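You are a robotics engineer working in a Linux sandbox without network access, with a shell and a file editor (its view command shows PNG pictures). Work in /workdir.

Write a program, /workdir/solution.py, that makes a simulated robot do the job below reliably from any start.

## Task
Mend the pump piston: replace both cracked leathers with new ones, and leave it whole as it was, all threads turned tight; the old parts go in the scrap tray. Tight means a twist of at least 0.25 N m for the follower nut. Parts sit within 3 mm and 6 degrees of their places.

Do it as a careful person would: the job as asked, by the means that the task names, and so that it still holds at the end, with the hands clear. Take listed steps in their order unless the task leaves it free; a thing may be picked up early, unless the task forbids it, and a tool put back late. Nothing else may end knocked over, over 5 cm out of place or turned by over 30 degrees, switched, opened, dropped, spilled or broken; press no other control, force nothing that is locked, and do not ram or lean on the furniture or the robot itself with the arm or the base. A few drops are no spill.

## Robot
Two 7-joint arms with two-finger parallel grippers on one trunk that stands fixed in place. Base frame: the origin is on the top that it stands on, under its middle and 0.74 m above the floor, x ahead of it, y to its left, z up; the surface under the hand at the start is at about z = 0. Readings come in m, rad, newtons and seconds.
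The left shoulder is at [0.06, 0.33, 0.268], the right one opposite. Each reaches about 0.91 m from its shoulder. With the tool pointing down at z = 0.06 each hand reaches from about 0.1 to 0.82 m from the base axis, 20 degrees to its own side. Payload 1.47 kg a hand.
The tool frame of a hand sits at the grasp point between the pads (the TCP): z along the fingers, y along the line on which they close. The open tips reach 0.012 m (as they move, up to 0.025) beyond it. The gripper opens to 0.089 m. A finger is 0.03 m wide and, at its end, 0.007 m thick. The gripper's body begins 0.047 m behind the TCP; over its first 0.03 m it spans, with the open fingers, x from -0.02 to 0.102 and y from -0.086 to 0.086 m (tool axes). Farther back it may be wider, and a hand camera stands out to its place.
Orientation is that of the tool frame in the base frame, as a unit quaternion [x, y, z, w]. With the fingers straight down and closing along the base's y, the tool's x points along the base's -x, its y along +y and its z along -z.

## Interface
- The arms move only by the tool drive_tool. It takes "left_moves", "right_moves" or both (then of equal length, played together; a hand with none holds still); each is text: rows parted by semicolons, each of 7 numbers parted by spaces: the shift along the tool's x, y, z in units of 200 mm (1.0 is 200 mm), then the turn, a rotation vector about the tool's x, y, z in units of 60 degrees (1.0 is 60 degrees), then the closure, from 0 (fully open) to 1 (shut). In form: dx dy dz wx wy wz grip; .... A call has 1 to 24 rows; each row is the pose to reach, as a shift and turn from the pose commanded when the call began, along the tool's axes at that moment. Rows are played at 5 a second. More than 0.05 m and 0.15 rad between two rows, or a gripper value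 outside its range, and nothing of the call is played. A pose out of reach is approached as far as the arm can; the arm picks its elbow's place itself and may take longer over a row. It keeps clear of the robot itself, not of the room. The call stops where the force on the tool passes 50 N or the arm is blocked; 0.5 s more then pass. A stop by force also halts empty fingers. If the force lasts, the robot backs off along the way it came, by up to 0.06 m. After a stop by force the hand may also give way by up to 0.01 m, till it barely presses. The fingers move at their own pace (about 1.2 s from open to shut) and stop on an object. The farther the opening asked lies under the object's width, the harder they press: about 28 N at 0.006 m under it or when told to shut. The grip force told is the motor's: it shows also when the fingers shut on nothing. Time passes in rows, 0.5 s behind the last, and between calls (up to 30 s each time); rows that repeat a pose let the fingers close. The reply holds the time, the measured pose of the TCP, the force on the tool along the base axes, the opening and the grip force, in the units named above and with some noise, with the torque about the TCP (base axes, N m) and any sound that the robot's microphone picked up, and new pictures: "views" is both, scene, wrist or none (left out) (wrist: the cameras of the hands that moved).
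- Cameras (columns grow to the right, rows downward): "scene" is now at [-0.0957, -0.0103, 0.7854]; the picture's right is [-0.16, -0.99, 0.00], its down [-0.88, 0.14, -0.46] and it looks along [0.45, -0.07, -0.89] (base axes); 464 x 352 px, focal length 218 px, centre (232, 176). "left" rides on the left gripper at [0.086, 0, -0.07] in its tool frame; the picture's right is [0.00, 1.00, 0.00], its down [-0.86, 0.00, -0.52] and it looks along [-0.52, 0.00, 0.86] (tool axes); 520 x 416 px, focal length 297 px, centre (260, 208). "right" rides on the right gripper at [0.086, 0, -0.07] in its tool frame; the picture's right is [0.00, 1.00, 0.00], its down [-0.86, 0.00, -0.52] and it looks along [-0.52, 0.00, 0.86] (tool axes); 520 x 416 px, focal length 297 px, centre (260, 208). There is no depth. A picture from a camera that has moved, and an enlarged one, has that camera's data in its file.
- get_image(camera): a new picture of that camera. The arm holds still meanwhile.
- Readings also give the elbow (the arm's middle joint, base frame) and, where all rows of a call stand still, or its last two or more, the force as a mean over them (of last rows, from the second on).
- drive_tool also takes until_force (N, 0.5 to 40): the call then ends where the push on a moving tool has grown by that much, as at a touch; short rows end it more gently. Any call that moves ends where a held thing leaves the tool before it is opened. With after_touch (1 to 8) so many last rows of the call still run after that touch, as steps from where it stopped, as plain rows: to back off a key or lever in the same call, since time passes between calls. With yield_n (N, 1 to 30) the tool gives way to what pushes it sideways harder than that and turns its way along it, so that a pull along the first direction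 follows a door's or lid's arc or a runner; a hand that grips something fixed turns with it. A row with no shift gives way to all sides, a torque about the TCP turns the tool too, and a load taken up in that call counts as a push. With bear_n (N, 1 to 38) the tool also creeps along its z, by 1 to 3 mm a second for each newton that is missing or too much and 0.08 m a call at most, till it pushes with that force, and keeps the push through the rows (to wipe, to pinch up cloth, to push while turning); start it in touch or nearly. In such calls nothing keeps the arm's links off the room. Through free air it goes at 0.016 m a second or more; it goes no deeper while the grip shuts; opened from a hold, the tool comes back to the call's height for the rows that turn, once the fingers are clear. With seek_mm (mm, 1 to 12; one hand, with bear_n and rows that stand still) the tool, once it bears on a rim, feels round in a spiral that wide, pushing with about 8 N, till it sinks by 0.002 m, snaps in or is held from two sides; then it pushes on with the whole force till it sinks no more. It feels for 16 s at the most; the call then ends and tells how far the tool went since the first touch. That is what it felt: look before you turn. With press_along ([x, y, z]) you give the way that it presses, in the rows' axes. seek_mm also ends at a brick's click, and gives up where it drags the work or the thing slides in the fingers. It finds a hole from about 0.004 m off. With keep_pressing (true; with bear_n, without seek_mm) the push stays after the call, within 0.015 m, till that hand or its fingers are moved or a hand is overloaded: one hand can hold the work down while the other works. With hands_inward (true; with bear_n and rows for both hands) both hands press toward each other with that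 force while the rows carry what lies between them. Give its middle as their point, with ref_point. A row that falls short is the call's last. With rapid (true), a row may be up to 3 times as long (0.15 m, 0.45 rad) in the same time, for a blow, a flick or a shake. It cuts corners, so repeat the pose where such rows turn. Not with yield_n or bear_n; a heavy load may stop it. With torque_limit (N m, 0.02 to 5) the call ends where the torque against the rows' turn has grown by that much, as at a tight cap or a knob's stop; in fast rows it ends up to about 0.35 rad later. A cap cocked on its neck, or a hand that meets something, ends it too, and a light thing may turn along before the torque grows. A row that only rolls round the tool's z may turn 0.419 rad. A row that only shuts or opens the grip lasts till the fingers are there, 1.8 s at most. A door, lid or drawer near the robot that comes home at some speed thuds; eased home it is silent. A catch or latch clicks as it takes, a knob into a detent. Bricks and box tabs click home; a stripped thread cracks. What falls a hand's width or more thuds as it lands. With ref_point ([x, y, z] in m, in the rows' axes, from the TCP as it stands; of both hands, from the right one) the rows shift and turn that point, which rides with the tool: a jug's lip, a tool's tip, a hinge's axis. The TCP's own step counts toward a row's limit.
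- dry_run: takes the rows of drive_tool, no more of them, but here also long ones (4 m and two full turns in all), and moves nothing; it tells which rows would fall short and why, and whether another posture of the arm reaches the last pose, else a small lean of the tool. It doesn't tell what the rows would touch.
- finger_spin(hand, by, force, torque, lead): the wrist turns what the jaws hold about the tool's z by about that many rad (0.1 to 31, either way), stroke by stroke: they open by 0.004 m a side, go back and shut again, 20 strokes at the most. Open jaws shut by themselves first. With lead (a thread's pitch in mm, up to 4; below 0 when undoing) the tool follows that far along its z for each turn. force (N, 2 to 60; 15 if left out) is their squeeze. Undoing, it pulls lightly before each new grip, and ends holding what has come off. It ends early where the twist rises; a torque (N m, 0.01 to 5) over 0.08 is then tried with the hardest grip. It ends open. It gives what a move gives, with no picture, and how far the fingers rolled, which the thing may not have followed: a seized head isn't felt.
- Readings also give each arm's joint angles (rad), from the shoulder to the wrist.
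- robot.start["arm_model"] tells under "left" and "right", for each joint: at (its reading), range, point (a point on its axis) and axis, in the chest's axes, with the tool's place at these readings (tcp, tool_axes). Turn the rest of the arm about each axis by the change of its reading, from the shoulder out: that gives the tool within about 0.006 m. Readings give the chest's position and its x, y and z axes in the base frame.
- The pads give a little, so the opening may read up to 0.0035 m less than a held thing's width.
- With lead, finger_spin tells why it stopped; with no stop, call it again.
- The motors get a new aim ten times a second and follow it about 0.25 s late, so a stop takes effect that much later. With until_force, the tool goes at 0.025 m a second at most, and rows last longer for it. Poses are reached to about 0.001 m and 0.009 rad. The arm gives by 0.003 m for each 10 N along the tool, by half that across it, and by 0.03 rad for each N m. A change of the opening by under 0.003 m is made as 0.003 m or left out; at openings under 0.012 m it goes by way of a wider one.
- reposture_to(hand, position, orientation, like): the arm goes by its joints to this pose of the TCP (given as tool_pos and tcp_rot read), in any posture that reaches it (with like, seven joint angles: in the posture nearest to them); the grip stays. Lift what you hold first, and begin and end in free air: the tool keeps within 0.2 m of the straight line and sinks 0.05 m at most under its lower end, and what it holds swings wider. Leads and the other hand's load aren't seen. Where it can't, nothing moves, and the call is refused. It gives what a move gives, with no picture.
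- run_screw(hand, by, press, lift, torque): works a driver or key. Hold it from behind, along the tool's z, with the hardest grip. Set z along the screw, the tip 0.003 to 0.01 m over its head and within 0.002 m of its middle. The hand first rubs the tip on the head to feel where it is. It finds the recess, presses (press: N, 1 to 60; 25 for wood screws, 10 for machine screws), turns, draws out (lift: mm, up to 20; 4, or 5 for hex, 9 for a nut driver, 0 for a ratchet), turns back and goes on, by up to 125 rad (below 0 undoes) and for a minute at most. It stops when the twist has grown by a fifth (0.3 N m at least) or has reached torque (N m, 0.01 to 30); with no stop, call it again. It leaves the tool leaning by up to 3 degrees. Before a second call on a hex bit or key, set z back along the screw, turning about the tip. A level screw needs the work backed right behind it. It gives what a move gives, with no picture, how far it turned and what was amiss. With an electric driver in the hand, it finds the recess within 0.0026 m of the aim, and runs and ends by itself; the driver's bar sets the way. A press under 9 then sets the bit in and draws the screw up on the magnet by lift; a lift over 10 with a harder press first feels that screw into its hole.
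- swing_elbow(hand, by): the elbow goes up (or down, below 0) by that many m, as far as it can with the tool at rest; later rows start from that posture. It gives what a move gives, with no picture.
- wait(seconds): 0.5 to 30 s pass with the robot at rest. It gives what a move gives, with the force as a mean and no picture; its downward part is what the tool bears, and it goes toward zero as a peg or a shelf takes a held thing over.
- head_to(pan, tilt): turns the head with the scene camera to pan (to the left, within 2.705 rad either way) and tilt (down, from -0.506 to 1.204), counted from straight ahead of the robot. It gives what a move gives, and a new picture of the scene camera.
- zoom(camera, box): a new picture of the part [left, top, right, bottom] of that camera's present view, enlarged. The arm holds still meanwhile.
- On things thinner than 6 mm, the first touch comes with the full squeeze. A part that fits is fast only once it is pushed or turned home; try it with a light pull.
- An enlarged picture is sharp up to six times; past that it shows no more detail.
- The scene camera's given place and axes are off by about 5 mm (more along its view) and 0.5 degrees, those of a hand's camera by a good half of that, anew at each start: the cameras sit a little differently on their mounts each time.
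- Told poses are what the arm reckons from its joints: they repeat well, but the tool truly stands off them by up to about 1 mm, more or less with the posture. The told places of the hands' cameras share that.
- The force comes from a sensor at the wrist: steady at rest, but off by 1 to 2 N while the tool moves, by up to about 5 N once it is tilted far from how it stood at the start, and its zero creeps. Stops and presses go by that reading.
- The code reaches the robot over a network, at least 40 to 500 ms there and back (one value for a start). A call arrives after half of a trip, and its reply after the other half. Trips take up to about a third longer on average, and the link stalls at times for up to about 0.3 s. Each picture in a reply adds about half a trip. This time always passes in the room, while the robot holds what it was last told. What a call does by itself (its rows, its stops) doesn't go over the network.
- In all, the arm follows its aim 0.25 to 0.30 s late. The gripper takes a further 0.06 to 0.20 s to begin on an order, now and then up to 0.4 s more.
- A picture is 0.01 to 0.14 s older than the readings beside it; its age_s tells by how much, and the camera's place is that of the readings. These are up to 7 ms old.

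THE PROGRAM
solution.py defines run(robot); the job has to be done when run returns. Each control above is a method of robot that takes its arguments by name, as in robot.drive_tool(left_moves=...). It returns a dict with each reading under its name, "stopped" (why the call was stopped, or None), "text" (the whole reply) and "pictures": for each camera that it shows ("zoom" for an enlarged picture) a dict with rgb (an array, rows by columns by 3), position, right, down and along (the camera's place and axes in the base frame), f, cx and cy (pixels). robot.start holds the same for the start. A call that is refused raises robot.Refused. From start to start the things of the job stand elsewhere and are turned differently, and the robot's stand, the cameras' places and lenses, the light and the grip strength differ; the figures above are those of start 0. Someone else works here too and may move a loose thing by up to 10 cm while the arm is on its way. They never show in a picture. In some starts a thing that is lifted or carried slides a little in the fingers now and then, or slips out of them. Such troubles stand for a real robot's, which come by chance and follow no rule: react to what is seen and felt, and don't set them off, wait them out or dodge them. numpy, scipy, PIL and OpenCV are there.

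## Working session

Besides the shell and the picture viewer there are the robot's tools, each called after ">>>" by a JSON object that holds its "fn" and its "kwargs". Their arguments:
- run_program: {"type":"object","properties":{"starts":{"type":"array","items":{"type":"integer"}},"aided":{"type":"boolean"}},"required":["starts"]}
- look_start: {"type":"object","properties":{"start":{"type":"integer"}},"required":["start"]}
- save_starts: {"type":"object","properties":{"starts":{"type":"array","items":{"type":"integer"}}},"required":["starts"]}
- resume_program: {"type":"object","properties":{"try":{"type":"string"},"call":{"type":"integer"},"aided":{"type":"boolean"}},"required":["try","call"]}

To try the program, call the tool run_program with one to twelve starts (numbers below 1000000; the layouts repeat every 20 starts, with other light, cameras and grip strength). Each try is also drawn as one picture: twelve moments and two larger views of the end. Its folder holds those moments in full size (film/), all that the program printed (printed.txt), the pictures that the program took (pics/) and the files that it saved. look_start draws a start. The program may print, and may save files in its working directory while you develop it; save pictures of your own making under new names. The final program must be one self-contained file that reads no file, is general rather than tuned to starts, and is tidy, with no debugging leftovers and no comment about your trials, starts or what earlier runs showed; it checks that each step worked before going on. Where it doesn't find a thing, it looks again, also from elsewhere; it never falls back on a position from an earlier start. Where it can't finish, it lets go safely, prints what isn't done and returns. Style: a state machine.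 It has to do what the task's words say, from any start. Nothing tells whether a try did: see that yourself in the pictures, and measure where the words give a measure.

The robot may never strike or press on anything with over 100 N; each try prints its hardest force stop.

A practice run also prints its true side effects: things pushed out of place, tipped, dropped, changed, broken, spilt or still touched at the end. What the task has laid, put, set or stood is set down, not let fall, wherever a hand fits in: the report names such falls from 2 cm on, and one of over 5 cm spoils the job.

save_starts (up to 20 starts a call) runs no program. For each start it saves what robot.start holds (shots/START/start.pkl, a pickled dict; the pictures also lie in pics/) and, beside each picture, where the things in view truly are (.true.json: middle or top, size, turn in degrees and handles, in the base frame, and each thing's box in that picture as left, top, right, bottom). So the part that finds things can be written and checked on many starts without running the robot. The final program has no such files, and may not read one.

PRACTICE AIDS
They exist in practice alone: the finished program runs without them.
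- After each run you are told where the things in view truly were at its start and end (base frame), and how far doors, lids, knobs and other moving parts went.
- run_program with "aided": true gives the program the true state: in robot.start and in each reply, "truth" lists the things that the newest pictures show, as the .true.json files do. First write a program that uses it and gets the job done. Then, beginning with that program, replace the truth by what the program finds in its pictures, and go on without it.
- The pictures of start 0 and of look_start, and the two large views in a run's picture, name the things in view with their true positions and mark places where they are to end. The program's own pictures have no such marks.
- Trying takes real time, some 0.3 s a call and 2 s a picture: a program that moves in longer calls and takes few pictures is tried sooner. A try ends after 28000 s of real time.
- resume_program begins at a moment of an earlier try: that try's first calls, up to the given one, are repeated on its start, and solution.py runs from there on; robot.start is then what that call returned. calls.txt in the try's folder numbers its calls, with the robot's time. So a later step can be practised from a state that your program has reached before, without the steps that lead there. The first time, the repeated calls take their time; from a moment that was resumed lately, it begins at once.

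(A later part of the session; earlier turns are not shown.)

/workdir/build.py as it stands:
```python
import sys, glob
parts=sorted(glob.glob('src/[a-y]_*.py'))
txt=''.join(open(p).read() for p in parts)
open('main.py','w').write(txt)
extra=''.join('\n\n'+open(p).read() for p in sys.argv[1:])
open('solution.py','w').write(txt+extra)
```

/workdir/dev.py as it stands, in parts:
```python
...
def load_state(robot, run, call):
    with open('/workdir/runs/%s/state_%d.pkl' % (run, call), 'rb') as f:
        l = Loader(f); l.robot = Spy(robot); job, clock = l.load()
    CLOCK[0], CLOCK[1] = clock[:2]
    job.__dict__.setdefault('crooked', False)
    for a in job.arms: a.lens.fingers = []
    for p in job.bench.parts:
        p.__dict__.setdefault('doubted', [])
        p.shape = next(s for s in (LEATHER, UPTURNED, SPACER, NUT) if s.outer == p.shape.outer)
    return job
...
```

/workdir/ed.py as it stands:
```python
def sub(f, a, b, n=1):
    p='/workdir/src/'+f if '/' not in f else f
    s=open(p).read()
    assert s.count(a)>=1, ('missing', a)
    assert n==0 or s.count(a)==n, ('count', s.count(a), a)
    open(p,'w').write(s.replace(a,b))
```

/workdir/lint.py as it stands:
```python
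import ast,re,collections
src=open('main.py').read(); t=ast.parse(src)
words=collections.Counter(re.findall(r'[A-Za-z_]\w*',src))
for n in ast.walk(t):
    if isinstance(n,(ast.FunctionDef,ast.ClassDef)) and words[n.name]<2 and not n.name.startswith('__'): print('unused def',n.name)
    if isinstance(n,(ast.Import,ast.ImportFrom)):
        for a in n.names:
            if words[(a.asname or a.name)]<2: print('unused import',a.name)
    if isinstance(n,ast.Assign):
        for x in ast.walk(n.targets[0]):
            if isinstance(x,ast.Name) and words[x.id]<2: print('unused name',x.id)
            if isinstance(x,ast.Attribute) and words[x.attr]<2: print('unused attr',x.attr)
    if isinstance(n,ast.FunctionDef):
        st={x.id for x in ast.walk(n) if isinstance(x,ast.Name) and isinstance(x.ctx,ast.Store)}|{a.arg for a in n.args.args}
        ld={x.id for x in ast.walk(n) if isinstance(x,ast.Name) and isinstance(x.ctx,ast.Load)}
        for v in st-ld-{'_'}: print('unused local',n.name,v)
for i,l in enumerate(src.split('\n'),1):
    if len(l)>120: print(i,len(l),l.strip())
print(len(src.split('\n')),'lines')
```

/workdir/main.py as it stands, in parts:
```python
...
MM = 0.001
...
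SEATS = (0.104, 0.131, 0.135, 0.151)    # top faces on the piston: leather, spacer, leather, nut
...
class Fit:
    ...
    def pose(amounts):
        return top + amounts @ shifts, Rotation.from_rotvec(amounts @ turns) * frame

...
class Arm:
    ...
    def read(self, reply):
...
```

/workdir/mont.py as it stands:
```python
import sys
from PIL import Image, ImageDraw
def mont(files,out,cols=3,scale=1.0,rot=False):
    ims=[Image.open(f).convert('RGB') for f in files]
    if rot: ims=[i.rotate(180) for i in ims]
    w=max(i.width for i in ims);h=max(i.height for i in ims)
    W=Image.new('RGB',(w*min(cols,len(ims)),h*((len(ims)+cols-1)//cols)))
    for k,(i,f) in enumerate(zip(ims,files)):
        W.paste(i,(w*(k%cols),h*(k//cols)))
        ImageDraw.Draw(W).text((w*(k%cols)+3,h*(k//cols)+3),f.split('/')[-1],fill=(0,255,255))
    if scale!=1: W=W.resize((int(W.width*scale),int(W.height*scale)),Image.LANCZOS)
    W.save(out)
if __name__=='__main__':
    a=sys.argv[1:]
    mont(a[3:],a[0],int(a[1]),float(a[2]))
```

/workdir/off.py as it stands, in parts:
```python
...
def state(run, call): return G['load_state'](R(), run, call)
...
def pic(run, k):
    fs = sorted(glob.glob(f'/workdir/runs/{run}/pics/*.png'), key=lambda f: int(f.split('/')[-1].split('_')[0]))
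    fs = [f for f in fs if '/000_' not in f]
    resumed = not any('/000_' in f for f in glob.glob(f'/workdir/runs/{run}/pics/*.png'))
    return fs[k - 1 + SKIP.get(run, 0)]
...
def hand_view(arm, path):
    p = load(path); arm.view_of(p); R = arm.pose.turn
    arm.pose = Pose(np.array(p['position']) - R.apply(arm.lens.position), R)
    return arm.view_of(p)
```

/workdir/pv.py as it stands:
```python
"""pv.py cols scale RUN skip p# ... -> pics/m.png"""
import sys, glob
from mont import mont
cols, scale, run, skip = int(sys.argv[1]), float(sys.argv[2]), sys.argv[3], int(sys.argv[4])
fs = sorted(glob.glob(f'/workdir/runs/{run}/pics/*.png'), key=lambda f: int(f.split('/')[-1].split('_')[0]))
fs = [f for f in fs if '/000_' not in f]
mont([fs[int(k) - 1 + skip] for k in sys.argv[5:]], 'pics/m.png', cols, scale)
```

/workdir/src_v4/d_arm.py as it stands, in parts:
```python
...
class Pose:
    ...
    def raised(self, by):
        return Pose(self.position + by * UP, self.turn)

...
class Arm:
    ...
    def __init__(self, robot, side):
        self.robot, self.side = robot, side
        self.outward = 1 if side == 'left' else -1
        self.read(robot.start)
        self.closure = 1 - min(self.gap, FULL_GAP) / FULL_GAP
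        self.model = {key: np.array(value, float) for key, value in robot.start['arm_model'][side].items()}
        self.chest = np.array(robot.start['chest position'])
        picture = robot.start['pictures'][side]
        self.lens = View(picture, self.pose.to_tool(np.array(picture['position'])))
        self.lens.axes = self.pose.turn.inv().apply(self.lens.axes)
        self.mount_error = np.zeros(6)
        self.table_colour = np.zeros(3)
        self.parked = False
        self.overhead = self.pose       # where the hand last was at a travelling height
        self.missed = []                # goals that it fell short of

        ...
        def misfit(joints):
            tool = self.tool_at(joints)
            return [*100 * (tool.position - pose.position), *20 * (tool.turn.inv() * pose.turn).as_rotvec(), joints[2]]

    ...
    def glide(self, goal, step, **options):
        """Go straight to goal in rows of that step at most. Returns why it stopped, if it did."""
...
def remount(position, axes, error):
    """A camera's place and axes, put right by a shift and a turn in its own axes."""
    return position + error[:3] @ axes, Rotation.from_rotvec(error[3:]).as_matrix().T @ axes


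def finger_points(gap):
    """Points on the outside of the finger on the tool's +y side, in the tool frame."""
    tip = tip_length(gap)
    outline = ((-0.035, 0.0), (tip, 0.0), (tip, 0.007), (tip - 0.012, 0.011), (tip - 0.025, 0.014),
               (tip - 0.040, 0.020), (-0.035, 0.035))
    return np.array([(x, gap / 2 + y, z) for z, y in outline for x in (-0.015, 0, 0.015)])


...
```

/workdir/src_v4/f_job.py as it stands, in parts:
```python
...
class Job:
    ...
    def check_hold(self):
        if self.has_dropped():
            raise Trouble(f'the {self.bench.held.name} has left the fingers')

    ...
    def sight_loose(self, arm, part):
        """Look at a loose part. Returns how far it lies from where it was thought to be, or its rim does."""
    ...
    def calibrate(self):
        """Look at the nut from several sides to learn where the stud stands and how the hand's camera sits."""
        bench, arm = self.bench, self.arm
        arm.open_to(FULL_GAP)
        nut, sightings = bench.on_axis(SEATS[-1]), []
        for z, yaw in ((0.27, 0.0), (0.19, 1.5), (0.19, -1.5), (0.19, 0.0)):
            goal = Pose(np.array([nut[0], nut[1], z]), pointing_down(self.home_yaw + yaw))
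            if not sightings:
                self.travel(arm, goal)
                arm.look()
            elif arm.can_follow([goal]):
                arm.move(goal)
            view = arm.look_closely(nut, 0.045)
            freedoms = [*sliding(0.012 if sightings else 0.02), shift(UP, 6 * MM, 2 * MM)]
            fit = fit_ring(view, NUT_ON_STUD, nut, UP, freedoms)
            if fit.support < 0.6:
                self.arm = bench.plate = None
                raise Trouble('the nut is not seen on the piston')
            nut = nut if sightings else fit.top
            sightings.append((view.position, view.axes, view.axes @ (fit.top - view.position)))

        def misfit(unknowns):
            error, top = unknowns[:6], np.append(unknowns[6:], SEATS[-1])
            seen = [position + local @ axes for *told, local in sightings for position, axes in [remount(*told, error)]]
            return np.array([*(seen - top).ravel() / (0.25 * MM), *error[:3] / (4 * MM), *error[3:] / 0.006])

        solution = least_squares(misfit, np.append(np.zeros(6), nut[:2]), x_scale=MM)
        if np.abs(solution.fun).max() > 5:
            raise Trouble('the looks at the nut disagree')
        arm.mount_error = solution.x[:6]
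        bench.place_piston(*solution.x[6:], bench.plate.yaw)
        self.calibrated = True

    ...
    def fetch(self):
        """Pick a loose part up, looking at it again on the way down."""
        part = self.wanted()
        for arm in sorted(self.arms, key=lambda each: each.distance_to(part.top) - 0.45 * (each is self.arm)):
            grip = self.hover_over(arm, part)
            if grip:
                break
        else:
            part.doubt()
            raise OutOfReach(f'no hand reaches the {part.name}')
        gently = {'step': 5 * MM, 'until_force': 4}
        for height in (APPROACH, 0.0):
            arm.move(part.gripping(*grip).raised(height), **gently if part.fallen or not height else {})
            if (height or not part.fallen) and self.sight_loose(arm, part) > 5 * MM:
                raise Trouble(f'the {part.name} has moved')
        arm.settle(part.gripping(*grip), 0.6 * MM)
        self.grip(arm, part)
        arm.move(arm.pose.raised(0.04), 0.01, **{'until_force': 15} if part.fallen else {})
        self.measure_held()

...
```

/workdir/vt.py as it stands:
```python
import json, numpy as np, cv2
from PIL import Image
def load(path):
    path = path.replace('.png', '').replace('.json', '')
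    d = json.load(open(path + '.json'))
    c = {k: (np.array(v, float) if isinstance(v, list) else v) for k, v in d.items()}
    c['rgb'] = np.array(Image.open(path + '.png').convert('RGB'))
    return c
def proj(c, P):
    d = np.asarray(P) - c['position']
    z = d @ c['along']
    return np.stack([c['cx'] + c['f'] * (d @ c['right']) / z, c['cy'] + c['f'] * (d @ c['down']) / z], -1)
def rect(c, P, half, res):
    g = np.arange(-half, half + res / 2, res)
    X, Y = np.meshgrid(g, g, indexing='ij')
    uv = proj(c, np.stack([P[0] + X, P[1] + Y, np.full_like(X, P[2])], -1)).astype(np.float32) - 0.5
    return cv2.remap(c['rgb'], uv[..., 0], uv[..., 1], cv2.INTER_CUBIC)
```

```bash
cd /workdir && cat > e1.py <<'EOF'
from ed import sub
sub('f_job.py', '''        def misfit(unknowns):
            error, top = unknowns[:6], np.append(unknowns[6:], SEATS[-1])
            seen = [position + local @ axes for *told, local in sightings for position, axes in [remount(*told, error)]]
            return np.array([*(seen - top).ravel() / (0.25 * MM), *error[:3] / (4 * MM), *error[3:] / 0.006])

        solution = least_squares(misfit, np.append(np.zeros(6), nut[:2]), x_scale=MM)
        if np.abs(solution.fun).max() > 5:
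''', '''        def misfit(unknowns):
            error, top = unknowns[:6], np.append(unknowns[6:], SEATS[-1])
            misses = [appearance(*remount(*told, error), top) - seen for *told, seen in sightings[1:]]
            return np.array([*np.ravel(misses), *error[:3] / (4 * MM), *error[3:] / 0.006])

        solution = least_squares(misfit, np.append(np.zeros(6), nut[:2]), x_scale=MM, loss='soft_l1', f_scale=1.5)
        if np.sum(np.abs(solution.fun) > 4) > 1:
''')
sub('f_job.py', "sightings.append((view.position, view.axes, view.axes @ (fit.top - view.position)))", "sightings.append((view.position, view.axes, appearance(view.position, view.axes, fit.top)))")
sub('f_job.py', '''        """Look at the nut from several sides to learn where the stud stands and how the hand's camera sits."""
''', '''        """Find the nut from afar; near looks from three sides tell where the stud stands and how the camera sits."""
''')
sub('d_arm.py', '''def finger_points(gap):''', '''def appearance(position, axes, point):
    """The direction and the size with which a camera sees a thing, each counted in its usual error."""
    local = axes @ (point - position)
    return np.append(local / 0.002, 1 / 0.03) / np.linalg.norm(local)


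def finger_points(gap):''')
EOF
python3 e1.py; grep -n -B3 -A75 'STATE fetch' runs/052_start130/log.txt | sed -n '1,140p' | cut -c1-230
```

```text
59- 330.5 #120 p24    measure_held [-0.5588 -0.093   9.2668] tilt 0.3 base [ 0.24   -0.3436  0.0655] gap 0.0507 F [-0.1 -0.1 -0.1]
60- 335.5 #122 p24     drive_tool stopped in row 6 (right hand): TOUCH
61- 339.7 #125 p25    is_in_tray True 0.16
62: 339.7 #125 p25 STATE fetch lower new leather [ 0.6 -1.4 -0.9  3.1 -0.9  1.4 -1. ]
63- 346.4 #128 p25    reposture right [-0.1 -0.9  0.   2.2  0.   1.8 -1.6]
64- 346.4 #129 p25    plan right yaw -90 lean 0.0 via [[0.251, -0.343, 0.4], [0.281, 0.28, 0.22], [0.281, 0.28, 0.095]]
65- 353.4 #132 p26       fit s0.84 d [ 7.76 -9.5   0.  ] col [-0.31  0.38  0.32]
66- 353.4 #132 p26    find_level lower new leather True [0.2885 0.2703 0.016 ]
67- 353.4 #133 p26    plan right yaw -90 lean 0.0 via [[0.281, 0.28, 0.221], [0.288, 0.27, 0.22], [0.288, 0.27, 0.095]]
68- 356.9 #136 p27       fit s0.84 d [-0.07  0.13  0.  ] col [-0.29  0.37  0.3 ]
69- 356.9 #136 p27    find_level lower new leather True [0.2884 0.2705 0.016 ]
70- 359.6 #138 p28       fit s0.88 d [-0.68  0.59  0.  ] col [-0.43  0.38  0.34]
71- 359.6 #138 p28    find_level lower new leather True [0.2877 0.2711 0.016 ]
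72- 364.1 #140 p29       fit s0.05 d [6.42 2.95 0.  ] col [-0.2   0.   -0.01]
73- 364.1 #140 p29    find_level lower new leather True [0.2641 0.3351 0.016 ]
74- 364.1 #140 p29   TROUBLE the lower new leather has moved ['fetch']
75- 364.1 #140 p29 STATE recover lower new leather [-1.4 -1.   2.3  1.4  0.8  1.1 -0.8]
76: 375.8 #143 p29 STATE fetch lower new leather [-1.4 -0.8  2.2  1.2  0.7  1.5 -0.7]
77- 383.5 #147 p29    reposture right [ 1.1 -0.7 -0.3  1.6 -0.3  2.3 -1.5]
78- 386.9 #149 p29    reposture left [ 0.1 -0.6  0.   1.6 -0.   2.2 -1.5]
79- 386.9 #150 p29    plan left yaw -90 lean 0.0 via [[0.25, 0.319, 0.55], [0.264, 0.335, 0.22], [0.264, 0.335, 0.095]]
80- 396.6 #154 p30       fit s0.88 d [ 2.07 -0.39  0.  ] col [-0.42  0.4   0.35]
81- 396.6 #154 p30    find_level lower new leather True [0.2661 0.3347 0.016 ]
82- 399.8 #156 p31       fit s0.77 d [-0.04  0.74  0.  ] col [-0.34  0.39  0.34]
83- 399.8 #156 p31    find_level lower new leather True [0.2661 0.3355 0.016 ]
84- 404.3 #158 p32       fit s0.63 d [-0.39  6.39  0.  ] col [-0.55  0.37  0.32]
85- 404.3 #158 p32    find_level lower new leather True [0.2657 0.3419 0.016 ]
86- 404.3 #158 p32   TROUBLE the lower new leather has moved ['fetch']
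87- 404.3 #158 p32 STATE recover lower new leather [-0.3 -0.5  0.4  3.2  0.4  0.4  1.3]
88: 415.9 #161 p32 STATE fetch lower new leather [-0.3 -1.   0.2  2.8  0.2  1.4  1.3]
89- 415.9 #162 p32    plan left yaw -90 lean 0.0 via [[0.266, 0.336, 0.22], [0.266, 0.342, 0.22], [0.266, 0.342, 0.095]]
90- 418.9 #165 p33       fit s0.93 d [ 0.66 -7.27  0.  ] col [-0.26  0.37  0.31]
91- 418.9 #165 p33    find_level lower new leather True [0.2664 0.3346 0.016 ]
92- 418.9 #166 p33    plan left yaw -90 lean 0.0 via [[0.266, 0.341, 0.22], [0.266, 0.335, 0.22], [0.266, 0.335, 0.095]]
93- 422.3 #169 p34       fit s0.93 d [-0.18  0.16  0.  ] col [-0.25  0.37  0.31]
94- 422.3 #169 p34    find_level lower new leather True [0.2662 0.3348 0.016 ]
95- 425.0 #171 p35       fit s0.77 d [-0.07  0.48  0.  ] col [-0.3   0.39  0.34]
96- 425.0 #171 p35    find_level lower new leather True [0.2661 0.3353 0.016 ]
97- 429.5 #173 p36       fit s0.67 d [0.01 5.43 0.  ] col [-0.54  0.36  0.32]
98- 429.5 #173 p36    find_level lower new leather True [0.2661 0.3407 0.016 ]
99- 429.5 #173 p36   TROUBLE the lower new leather has moved ['fetch']
100- 429.5 #173 p36 STATE recover lower new leather [-0.3 -0.4  0.4  3.2  0.4  0.4  1.3]
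101: 441.3 #176 p36 STATE fetch lower new leather [-0.3 -1.   0.2  2.8  0.2  1.4  1.3]
102- 441.3 #177 p36    plan left yaw -90 lean 0.0 via [[0.266, 0.335, 0.221], [0.266, 0.341, 0.22], [0.266, 0.341, 0.095]]
103- 444.3 #180 p37       fit s0.90 d [-0.03 -5.77  0.  ] col [-0.26  0.37  0.3 ]
104- 444.3 #180 p37    find_level lower new leather True [0.2661 0.3349 0.016 ]
105- 446.9 #182 p38       fit s0.82 d [0.57 2.06 0.  ] col [-0.3   0.38  0.34]
106- 446.9 #182 p38    find_level lower new leather True [0.2667 0.337  0.016 ]
107- 451.4 #184 p39       fit s0.64 d [-0.57  4.18  0.  ] col [-0.53  0.37  0.33]
108- 451.4 #184 p39    find_level lower new leather True [0.2661 0.3412 0.016 ]
109- 458.2 #189 p40       fit s0.85 d [ 1.14 -8.61 -7.01] col [-0.55  0.36  0.31]
110- 458.2 #189 p40    measure_held [-8.5545  1.1548 16.2611] tilt -0.5 base [0.2667 0.3326 0.0484] gap 0.0507 F [-0.1 -0.4 -0.5]
111- 458.2 #189 p40 STATE lay_aside lower new leather [-0.3 -0.7  0.4  3.1  0.4  0.7  1.3]
112- 458.2 #190 p40    plan left yaw -90 lean 0.0 via [[0.266, 0.341, 0.22], [0.339, 0.139, 0.22], [0.339, 0.139, 0.102]]
113- 467.2 #195 p42       fit s0.83 d [ 0.01 -0.07 -0.07] col [-0.67  0.37  0.32]
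114- 467.2 #195 p42    measure_held [-8.6191  1.1663 16.3362] tilt -0.4 base [0.3387 0.1298 0.0611] gap 0.0507 F [-0.4 -0.5 -0.5]
115- 473.3 #197 p42     drive_tool stopped in row 11 (left hand): TOUCH
116- 477.1 #200 p43       fit s0.76 d [-0.09  3.07  0.  ] col [-0.31  0.39  0.37]
117- 477.1 #200 p43    find_level lower new leather True [0.3402 0.1327 0.016 ]
118: 477.1 #200 p43 STATE fetch lower new leather [-0.4 -0.4  1.   2.7  0.5  0.7  1.8]
119- 488.6 #204 p43    reposture left [ 1.1 -0.7 -0.3  1.6 -0.3  2.3 -1.5]
120- 492.0 #206 p43    reposture right [ 0.1 -0.6 -0.   1.6  0.   2.2 -1.5]
121- 492.0 #207 p43    plan right yaw -90 lean 0.0 via [[0.25, -0.32, 0.55], [0.34, 0.133, 0.22], [0.34, 0.133, 0.095]]
122- 498.6 #210 p44       fit s0.83 d [-1.56 -0.77  0.  ] col [-0.37  0.38  0.33]
123- 498.6 #210 p44    find_level lower new leather True [0.3386 0.1319 0.016 ]
124- 501.3 #212 p45       fit s0.87 d [-0.68  0.52  0.  ] col [-0.55  0.39  0.36]
125- 501.3 #212 p45    find_level lower new leather True [0.3379 0.1324 0.016 ]
126- 505.5 #214 p46       fit s0.88 d [ 0.14 -0.27  0.  ] col [-0.84  0.37  0.31]
127- 505.5 #214 p46    find_level lower new leather True [0.3381 0.1322 0.016 ]
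128- 511.0 #218 p47       fit s0.89 d [-0.07  0.46  0.28] col [-0.9   0.35  0.3 ]
129- 511.0 #218 p47    measure_held [-0.0364 -0.0704  9.6191] tilt -0.4 base [0.3378 0.1319 0.056 ] gap 0.0503 F [ 0.1 -0.1 -0.3]
130- 511.0 #218 p47 STATE thread_on lower new leather [ 0.4  0.6  0.7  1.9 -0.5  0.8 -0.2]
131- 518.0 #223 p48       fit s0.74 d [ 0.03 -0.09 -0.05] col [-0.82  0.35  0.3 ]
132- 518.0 #223 p48    measure_held [-0.1222 -0.0427  9.6667] tilt -0.2 base [ 0.2303 -0.0607  0.1749] gap 0.0503 F [ 0.5 -0.2 -0.5]
133- 526.7 #229 p48     drive_tool stopped in row 5 (right hand): TOUCH
134- 536.8 #230 p48     drive_tool the right tool went since the first touch: [-0.0011, -0.001, -0.0008] | stopped in row 4 (right hand): it sank and bears again, or is held from two sides
135- 536.8 #231 p49       fit s0.70 d [0.03 0.19 0.85] col [-0.9   0.32  0.34]
136- 536.8 #231 p49    measure_held [ 0.0873 -0.0267  8.8251] tilt 0.9 base [ 0.229  -0.0613  0.1039] gap 0.0503 F [0.7 0.6 0.7]
137- 541.6 #234 p50       fit s0.68 d [-0.36 -1.16 -0.93] col [-0.45  0.35  0.36]
138- 541.6 #234 p50    sight_on_piston True [ 0.2297 -0.0605  0.1031]
139: 541.6 #234 p50 STATE fetch spacer [ 0.3 -0.7  0.6  2.6  0.4  1.1 -0.9]
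140- 541.6 #235 p50    plan right yaw -90 lean 0.0 via [[0.229, -0.061, 0.22], [0.342, -0.125, 0.22], [0.342, -0.125, 0.1]]
141- 547.0 #239 p51       fit s0.70 d [0.32 0.14 0.  ] col [-0.07 -0.05 -0.07]
142- 547.0 #239 p51    find_level spacer True [ 0.3427 -0.1248  0.027 ]
143- 549.7 #241 p52       fit s0.65 d [-0.28  0.08  0.  ] col [-0.26 -0.07 -0.06]
144- 549.7 #241 p52    find_level spacer True [ 0.3424 -0.1247  0.027 ]
145- 553.9 #243 p53       fit s0.63 d [-0.32 -0.16  0.  ] col [-0.   -0.1  -0.12]
146- 553.9 #243 p53    find_level spacer True [ 0.3421 -0.1248  0.027 ]
147- 558.5 #246 p54       fit s0.64 d [-0.06 -0.21 -0.12] col [ 0.03 -0.1  -0.13]
148- 558.5 #246 p54    measure_held [-0.275  -0.0635  3.016 ] tilt 0.1 base [ 0.3422 -0.1248  0.0671] gap 0.0429 F [ 0.5  0.  -2.2]
149- 558.5 #246 p54 STATE thread_on spacer [ 0.1 -0.1  0.6  2.7  0.1  0.6 -1. ]
150- 564.9 #251 p55       fit s0.73 d [ 0.   -0.11 -0.09] col [-0.   -0.1  -0.13]
151- 564.9 #251 p55    measure_held [-0.3888 -0.0571  3.1031] tilt 0.3 base [ 0.2299 -0.0606  0.1871] gap 0.0429 F [ 0.3  0.1 -2.1]
152- 576.5 #258 p56       fit s0.64 d [-0.01  0.   -0.04] col [-0.24 -0.08 -0.11]
153- 576.5 #258 p56    measure_held [-0.3891 -0.0699  3.145 ] tilt 0.4 base [ 0.2292 -0.0609  0.1309] gap 0.0429 F [ 0.2  0.4 -1.9]
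154- 581.1 #261 p57       fit s0.76 d [-0.05 -0.04 -0.96] col [-0.4  -0.02 -0.05]
155- 581.1 #261 p57    sight_on_piston True [ 0.2297 -0.0605  0.13  ]
156: 581.1 #261 p57 STATE fetch upper new leather [ 0.3 -0.6  0.7  2.6  0.4  1.1 -0.9]
157- 581.1 #262 p57    plan right yaw -120 lean 0.0 via [[0.229, -0.06, 0.22], [0.333, 0.018, 0.22], [0.333, 0.018, 0.095]]
158- 587.1 #266 p58       fit s0.87 d [  8.19 -12.78   0.  ] col [-0.32  0.37  0.32]
159- 587.1 #266 p58    find_level upper new leather True [0.3411 0.0049 0.016 ]
160- 587.1 #267 p58    plan right yaw -90 lean 0.0 via [[0.333, 0.018, 0.22], [0.341, 0.005, 0.22], [0.341, 0.005, 0.095]]
161- 591.6 #270 p59       fit s0.83 d [0.32 0.2  0.  ] col [-0.32  0.38  0.33]
162- 591.6 #270 p59    find_level upper new leather True [0.3414 0.0051 0.016 ]
163- 594.5 #272 p60       fit s0.81 d [-0.42  0.55  0.  ] col [-0.48  0.4   0.37]
164- 594.5 #272 p60    find_level upper new leather True [0.341  0.0057 0.016 ]
165- 599.0 #274 p61       fit s0.89 d [-0.69 -0.12  0.  ] col [-0.75  0.36  0.31]
166- 599.0 #274 p61    find_level upper new leather True [0.3403 0.0055 0.016 ]
167- 605.7 #279 p62       fit s0.87 d [-0.06  0.15  0.33] col [-0.76  0.35  0.3 ]
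168- 605.7 #279 p62    measure_held [-0.1773 -0.0634  9.1691] tilt -0.3 base [0.3393 0.005  0.0559] gap 0.0507 F [ 0.2 -0.2 -0.1]
169- 605.7 #279 p62 STATE thread_on upper new leather [ 0.   0.3  0.8  2.4 -0.3  0.6 -0.4]
170- 612.5 #284 p63       fit s0.76 d [ 0.01 -0.    0.12] col [-0.83  0.34  0.3 ]
171- 612.5 #284 p63    measure_held [-0.1805 -0.0564  9.0491] tilt -0.1 base [ 0.2295 -0.0599  0.1746] gap 0.05 F [ 0.3  0.3 -0.1]
172- 619.1 #288 p63     drive_tool stopped in row 6 (right hand): TOUCH
173- 622.7 #289 p63     drive_tool the right tool went since the first touch: [-0.001, -0.0015, -0.015] | stopped in row 4 (right hand): it sank and bears again, or is held from two sides
174- 622.7 #290 p64       fit s0.69 d [-0.   -0.12 -0.12] col [-0.78  0.33  0.29]
175- 622.7 #290 p64    measure_held [-0.2954 -0.0575  9.1705] tilt -0.3 base [ 0.2291 -0.0612  0.1346] gap 0.05 F [0.9 0.7 0.4]
176- 626.9 #293 p65       fit s0.67 d [-0.4  -1.26 -0.4 ] col [-0.6   0.37  0.35]
177- 626.9 #293 p65    sight_on_piston True [ 0.2297 -0.0605  0.1346]
178: 626.9 #293 p65 STATE fetch follower nut [ 0.2 -0.7  0.7  2.6  0.5  1.2 -0.9]
179- 626.9 #294 p65    plan right yaw -90 lean 0.0 via [[0.229, -0.061, 0.22], [0.23, 0.1, 0.22], [0.23, 0.1, 0.097]]
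180- 632.5 #298 p66       fit s0.87 d [ 0.29 -0.31  0.  ] col [-0.17  0.15  0.56]
181- 632.5 #298 p66    find_level follower nut True [0.2305 0.0997 0.016 ]
182- 635.2 #300 p67       fit s0.83 d [-0.43  0.6   0.  ] col [-0.53  0.15  0.57]
183- 635.2 #300 p67    find_level follower nut True [0.2301 0.1003 0.016 ]
184- 639.4 #302 p68       fit s0.90 d [ 0.04 -0.38  0.  ] col [-0.63  0.13  0.54]
185- 639.4 #302 p68    find_level follower nut True [0.2301 0.0999 0.016 ]
186- 643.8 #305 p69       fit s0.87 d [-0.06  0.77  0.75] col [-0.51  0.1   0.5 ]
187- 643.8 #305 p69    measure_held [ 0.6815 -0.0567 10.3507] tilt 0.0 base [0.2296 0.1005 0.0566] gap 0.0414 F [ 0.2  0.2 -2. ]
188- 643.8 #305 p69 STATE thread_on follower nut [ 0.2  0.4  1.   2.2 -0.5  0.7  0. ]
189- 650.4 #310 p70       fit s0.83 d [0.01 0.05 0.11] col [-0.44  0.09  0.48]
190- 650.4 #310 p70    measure_held [ 0.7336 -0.05   10.236 ] tilt 0.1 base [ 0.23   -0.0613  0.1753] gap 0.0414 F [ 0.3  0.  -1.8]
191- 658.5 #317 p71       fit s0.86 d [-0.07 -0.01 -0.19] col [-0.36  0.09  0.48]
192- 658.5 #317 p71    measure_held [ 0.7227 -0.1214 10.4255] tilt 0.5 base [ 0.2293 -0.0604  0.1571] gap 0.0414 F [-3.2 -0.2  0.4]
193- 661.6 #318 p71 STATE tighten  [ 0.2 -0.6  0.8  2.6  0.5  1.  -1. ]
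194- 738.7 #325 p71     finger_spin fingers rolled: 19.897 | strokes: 7
195- 738.7 #326 p72       fit s0.77 d [ 0.56  0.39 -5.36] col [-1.32  0.6   0.55]
196- 738.7 #326 p72    sight_on_piston True [ 0.2297 -0.0605  0.1517]
197- 779.4 #330 p72     finger_spin fingers rolled: 5.533 | strokes: 4 | stopped: the twist at the wrist rose to the torque asked for
198- 779.4 #331 p73       fit s0.79 d [-0.33  0.13 -0.69] col [-0.35  0.08  0.57]
```

```bash
cd /workdir && sed -n 150,162p runs/052_start130/calls.txt | cut -c1-250; python3 - <<'EOF'
from off import *
run='052_start130'
job=state(run,143); arm=job.arms[1]
print(arm.model['range'], arm.lens.position)
for k in (30,31,32,34,35,36,37,38,39,40):
    f=pic(run,k); p=load(f)
    v=hand_view(arm,f)
    print(k,f.split('/')[-1],arm.pose.position,np.degrees(arm.pose.slant), p.get('age_s'))
EOF
python3 pv.py 3 1 052_start130 0 30 31 32 38 39 40
```

```text
150 387.4 s dry_run
151 392.6 s drive_tool
152 394.7 s drive_tool
153 396.6 s drive_tool
154 396.9 s get_image
155 399.8 s drive_tool
156 400.1 s get_image
157 404.3 s drive_tool
158 404.6 s get_image
159 406.3 s drive_tool
160 411.6 s drive_tool
161 415.9 s drive_tool
162 416.4 s dry_run
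[[-3.0543  3.0543]
 [-2.0246  2.0595]
 [-3.0543  3.0543]
 [-0.0524  3.1591]
 [-3.0543  3.0543]
 [-1.6581  3.1067]
 [-3.0543  3.0543]] [ 0.0864  0.     -0.0704]
30 178_left.png [0.264  0.3345 0.2204] [ 0.1199 -0.1669  0.    ] 0.097
31 180_left.png [0.2655 0.3347 0.0953] [ 0.1112 -0.1541  0.    ] 0.109
32 182_left.png [0.2659 0.3361 0.0258] [0.0018 0.2467 0.    ] 0.093
34 194_left.png [0.2656 0.3352 0.2197] [ 0.0271 -0.2544  0.    ] 0.092
35 196_left.png [0.2657 0.3345 0.095 ] [-0.002  -0.2289  0.    ] 0.086
36 198_left.png [0.266  0.335  0.0251] [-0.0897  0.2466  0.    ] 0.11
37 206_left.png [0.2662 0.3406 0.219 ] [-0.0965  0.2053 -0.    ] 0.091
38 208_left.png [0.2656 0.3346 0.096 ] [ 0.0173 -0.2546  0.    ] 0.109
39 210_left.png [0.2666 0.3365 0.0248] [-0.1198  0.2209  0.    ] 0.086
40 215_zoom.png [0.2654 0.3412 0.0644] [ 0.0534 -0.3163 -0.    ] 0.084
```

View /workdir/pics/m.png

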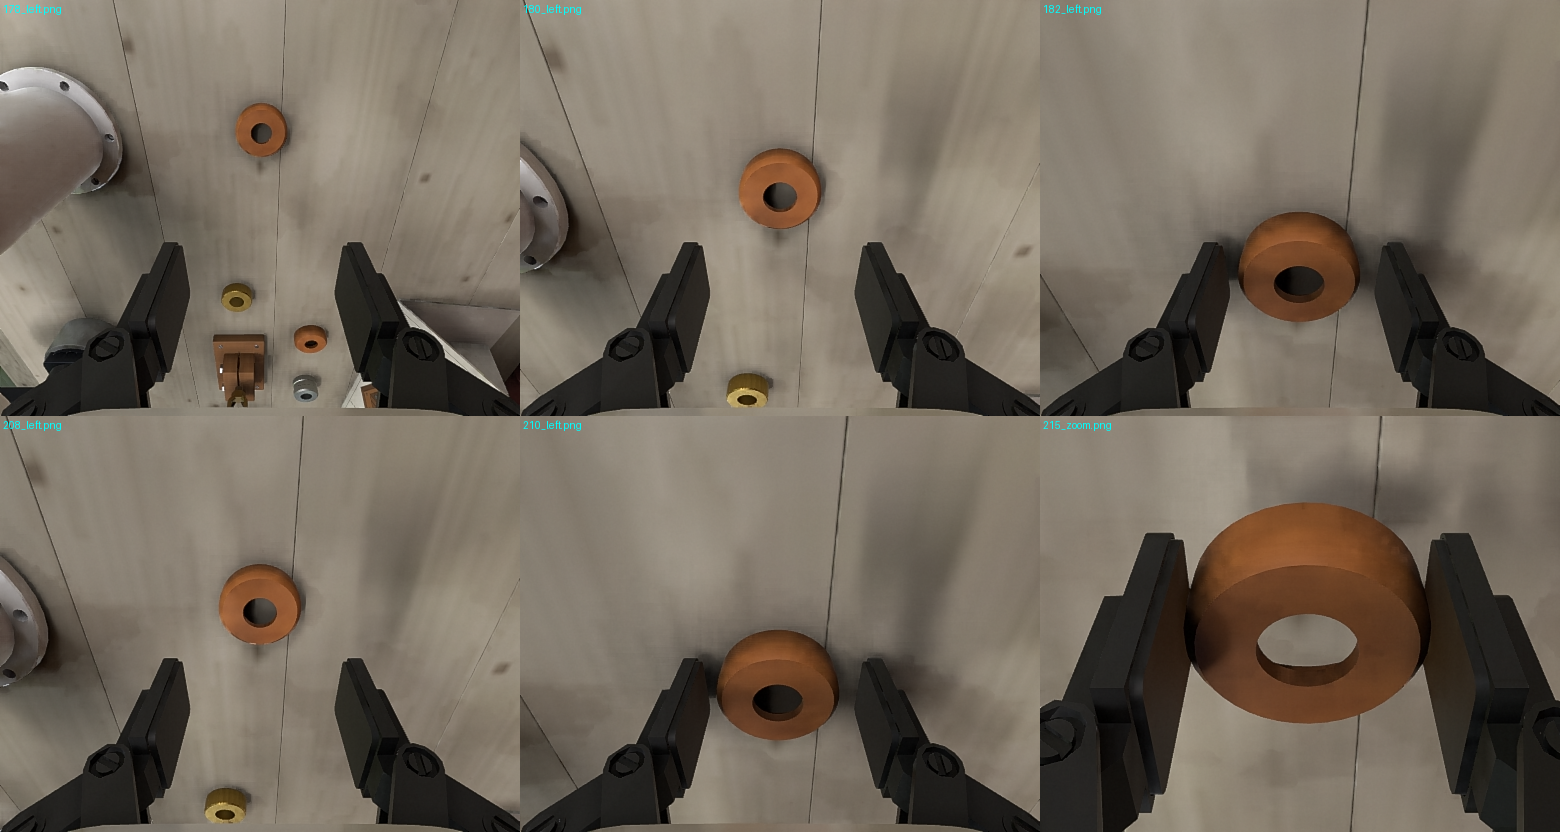

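```bash
cd /workdir && cat > e1.py <<'EOF'
from ed import sub
sub('d_arm.py', '''        self.mount_error = np.zeros(6)
''', '''        self.mount_error = np.zeros(6)
        self.slack = 6 * MM             # allowance for the camera's mount till that is learnt
''')
sub('f_job.py', "        arm.mount_error = solution.x[:6]\n", "        arm.mount_error, arm.slack = solution.x[:6], 0.0\n")
sub('f_job.py', '''        stopped = arm.glide(goal.raised(8 * MM), 5 * MM, until_force=4) \\
            or arm.glide(goal.raised(-12 * MM), 2 * MM, until_force=2)
        self.check_hold()
        if not stopped or arm.pose.position[2] - goal.position[2] > (0.03 if self.crooked else 7 * MM):
''', '''        stopped = arm.glide(goal.raised(8 * MM + arm.slack), 5 * MM, until_force=4) \\
            or arm.glide(goal.raised(-12 * MM - arm.slack), 2 * MM, until_force=2)
        self.check_hold()
        if not stopped or arm.pose.position[2] - goal.position[2] > (0.03 if self.crooked else 7 * MM + arm.slack):
''')
sub('f_job.py', "self.sight_loose(arm, part) > 5 * MM:", "self.sight_loose(arm, part) > 5 * MM + arm.slack:")
sub('../dev.py', "    for a in job.arms: a.lens.fingers = []\n", "    for a in job.arms: a.lens.fingers = []; a.__dict__.setdefault('slack', 0.0 if a.mount_error.any() else 0.006)\n")
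EOF
python3 e1.py; python3 build.py dev.py; python3 lint.py; python3 an.py 052 | grep -v weak | cut -c1-200; python3 mg.py 052
```

```text
1692 lines
052_start122 spins 4 y -0.02..0.18  real 359 s
     thread_on lower new leather: #168 p31 drive_tool stopped in row 6 (right hand): TOUCH
     thread_on lower new leather: #169 p31 drive_tool the right tool went since the first touch: [-0.0006, 0.0004, -0.0003] | stopped in row 4 (right hand): it sank and bears again, or
     thread_on spacer: #192 p38 drive_tool stopped in row 6 (right hand): TOUCH
052_start123 spins 0   real 108 s
     calibrate: #28 p7 TROUBLE the looks at the nut disagree ['calibrate']
     calibrate: #46 p12 TROUBLE the looks at the nut disagree ['calibrate']
     calibrate: #64 p17 TROUBLE the looks at the nut disagree ['calibrate']
     calibrate: #82 p22 TROUBLE the looks at the nut disagree ['calibrate']
     calibrate: #100 p27 TROUBLE the looks at the nut disagree ['calibrate']
     calibrate: #118 p32 TROUBLE the looks at the nut disagree ['calibrate']
     calibrate: #136 p37 TROUBLE the looks at the nut disagree ['calibrate']
     calibrate: #154 p42 TROUBLE the looks at the nut disagree ['calibrate']
052_start124 spins 4 y 0.11..0.27  real 348 s
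052_start125 spins 4 y -0.17..0.04  real 388 s
     #183 p38 thread_on spacer: held 1.3 -0.0 3.0 t-3.2
     thread_on upper new leather: #202 p43 drive_tool heard: thud | stopped in row 6 (right hand): the held thing left the tool
     thread_on upper new leather: #202 p43 TROUBLE stopped in row 6 (right hand): the held thing left the tool ['thread_on', 'travel', 'follow', 'move']
052_start126 spins 4 y -0.16..-0.00  real 331 s
     #84 p19 scrap upper cracked leather: held 0.1 -0.0 6.0 t-0.0
     #204 p47 thread_on upper new leather: held 1.4 -0.0 3.0 t-0.1
     #222 p49 lay_aside upper new leather: held 1.4 -0.1 3.0 t-0.1
     #244 p55 thread_on upper new leather: held 0.5 -0.0 4.2 t-0.2
     #251 p56 thread_on upper new leather: held 0.6 -0.0 4.2 t-0.4
052_start127 spins 4 y -0.04..0.10  real 335 s
     fetch upper new leather: #199 p44 TROUBLE the upper new leather has moved ['fetch']
052_start128 spins 5 y 0.17..0.24  real 398 s
     calibrate: #26 p7 TROUBLE the looks at the nut disagree ['calibrate']
     calibrate: #44 p12 TROUBLE the looks at the nut disagree ['calibrate']
     calibrate: #62 p17 TROUBLE the looks at the nut disagree ['calibrate']
     fetch lower new leather: #207 p43 TROUBLE the lower new leather has moved ['fetch']
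052_start129 spins 4 y -0.04..0.07  real 391 s
     fetch spacer: #188 p37 TROUBLE the spacer is not where it was ['fetch', 'sight_loose']
052_start130 spins 4 y -0.14..1.17  real 419 s
     #49 p11 lay_aside follower nut: held 0.1 -0.1 13.7 t0.4
     fetch lower new leather: #140 p29 TROUBLE the lower new leather has moved ['fetch']
     fetch lower new leather: #158 p32 TROUBLE the lower new leather has moved ['fetch']
     fetch lower new leather: #173 p36 TROUBLE the lower new leather has moved ['fetch']
     #189 p40 fetch lower new leather: held -8.6 1.2 16.3 t-0.5
     #195 p42 lay_aside lower new leather: held -8.6 1.2 16.3 t-0.4
     thread_on lower new leather: #229 p48 drive_tool stopped in row 5 (right hand): TOUCH
     thread_on lower new leather: #230 p48 drive_tool the right tool went since the first touch: [-0.0011, -0.001, -0.0008] | stopped in row 4 (right hand): it sank and bears again, or
     thread_on upper new leather: #288 p63 drive_tool stopped in row 6 (right hand): TOUCH
     thread_on upper new leather: #289 p63 drive_tool the right tool went since the first touch: [-0.001, -0.0015, -0.015] | stopped in row 4 (right hand): it sank and bears again, or 
052_start131 spins 4 y -0.03..0.15  real 335 s
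     thread_on upper new leather: #237 p45 drive_tool stopped in row 6 (right hand): TOUCH
     thread_on upper new leather: #238 p45 drive_tool the right tool went since the first touch: [0.0003, -0.0014, 0.0] | stopped in row 4 (right hand): it sank and bears again, or is 
052_start132 spins 5 y -0.17..0.02  real 374 s
     lay_aside spacer: #108 p19 drive_tool stopped in row 7 (right hand): the held thing left the tool
     lay_aside spacer: #108 p19 TROUBLE stopped in row 7 (right hand): the held thing left the tool ['lay_aside', 'follow', 'move']
     #205 p37 fetch spacer: held -0.8 0.0 4.6 t-11.4
     #211 p39 lay_aside spacer: held -0.7 -0.0 4.5 t-11.6
052_start133 spins 4 y 0.01..0.16  real 363 s
     fetch upper new leather: #221 p46 TROUBLE the upper new leather has moved ['fetch']
calibrate                                  n  88 med 0.92 | 0.79 052_128 p4; 0.81 052_128 p14; 0.81 052_128 p9
find_level fetch folnut                    n  33 med 0.87 | 0.8 052_131 p48; 0.83 052_130 p67; 0.83 052_133 p55
find_level fetch new leather               n  96 med 0.86 | 0.05 052_130 p29; 0.07 052_128 p43; 0.07 052_133 p44 F
find_level fetch spacer                    n  36 med 0.72 | 0.17 052_129 p36 F; 0.61 052_128 p52; 0.63 052_130 p53
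find_level lay_aside folnut                n  11 med 0.86 | 0.83 052_122 p12; 0.83 052_128 p28; 0.83 052_129 p12
find_level lay_aside new leather           n   2 med 0.87 | 0.76 052_130 p43; 0.87 052_126 p50
find_level lay_aside spacer                n  11 med 0.70 | 0.56 052_127 p21; 0.6 052_128 p36; 0.63 052_130 p21
in tray(1-)                                n  44 med 0.84 | 0.8 052_122 p58; 0.8 052_131 p57; 0.81 052_122 p58
measure_held fetch folnut                  n  11 med 0.88 | 0.85 052_128 p68; 0.87 052_126 p61; 0.87 052_130 p69
measure_held fetch new leather             n  25 med 0.84 | 0.69 052_132 p29; 0.74 052_126 p32; 0.76 052_122 p45
measure_held fetch spacer                  n  12 med 0.68 | 0.58 052_126 p39; 0.6 052_127 p36; 0.62 052_132 p37
measure_held lay_aside folnut              n  11 med 0.89 | 0.8 052_124 p11; 0.84 052_132 p12; 0.86 052_128 p27
measure_held lay_aside new leather         n   2 med 0.83 | 0.79 052_126 p49; 0.83 052_130 p42
measure_held lay_aside spacer              n  11 med 0.66 | 0.55 052_127 p20; 0.62 052_126 p23; 0.62 052_133 p20
measure_held pull_off                      n  33 med 0.71 | 0.6 052_122 p22; 0.62 052_125 p22; 0.63 052_124 p21
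measure_held scrap cracked leather         n  22 med 0.68 | 0.6 052_122 p16; 0.6 052_122 p24; 0.6 052_132 p24
measure_held thread_on folnut              n  22 med 0.85 | 0.75 052_124 p51; 0.79 052_122 p53; 0.8 052_125 p60
measure_held thread_on new leather         n  45 med 0.74 | 0.67 052_122 p32; 0.67 052_122 p47; 0.69 052_130 p64
measure_held thread_on spacer              n  22 med 0.67 | 0.61 052_124 p37; 0.61 052_127 p38; 0.61 052_133 p39
measure_held unscrew                       n  11 med 0.84 | 0.74 052_124 p9; 0.79 052_122 p9; 0.83 052_130 p9
sight_on_piston search new leather         n   1 med 0.76 | 0.76 052_125 p44 F
sight_on_piston thread_on new leather      n  22 med 0.73 | 0.67 052_122 p48; 0.67 052_130 p65; 0.68 052_124 p46
sight_on_piston thread_on spacer           n  11 med 0.74 | 0.69 052_122 p40; 0.7 052_133 p40; 0.72 052_127 p39
sight_on_piston tighten                    n  22 med 0.82 | 0.77 052_130 p72; 0.78 052_131 p55; 0.78 052_133 p61
sight_on_piston unscrew                    n  13 med 0.84 | 0.81 052_124 p8; 0.81 052_130 p8; 0.82 052_127 p8
tray inspect                               n  11 med 0.58 | 0.47 052_124 p56; 0.48 052_127 p62; 0.49 052_131 p57
tray scrap                                 n  30 med 0.74 | 0.59 052_128 p38; 0.63 052_129 p23; 0.64 052_130 p14
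tray survey                                n  12 med 0.92 | 0.84 052_132 p1; 0.85 052_126 p1; 0.87 052_123 p1Traceback (most recent call last):
  File "/workdir/e1.py", line 17, in <module>
    sub('../dev.py', "    for a in job.arms: a.lens.fingers = []\n", "    for a in job.arms: a.lens.fingers = []; a.__dict__.setdefault('slack', 0.0 if a.mount_error.any() else 0.006)\n")
    ~~~^^^^^^^^^^^^^^^^^^^^^^^^^^^^^^^^^^^^^^^^^^^^^^^^^^^^^^^^^^^^^^^^^^^^^^^^^^^^^^^^^^^^^^^^^^^^^^^^^^^^^^^^^^^^^^^^^^^^^^^^^^^^^^^^^^^^^^^^^^^^^^^^^^^^^^^^^^^^^^^^^^^^^^^^^^^^^^^^^^^^
  File "/workdir/ed.py", line 3, in sub
    s=open(p).read()
      ~~~~^^^
FileNotFoundError: [Errno 2] No such file or directory: '../dev.py'
```

```bash
cd /workdir && python3 - <<'EOF'
s=open('dev.py').read()
s=s.replace("    for a in job.arms: a.lens.fingers = []\n", "    for a in job.arms: a.lens.fingers = []; a.__dict__.setdefault('slack', 0.0 if a.mount_error.any() else 0.006)\n")
open('dev.py','w').write(s)
EOF
python3 build.py dev.py; python3 lint.py
```

```text
1692 lines
```

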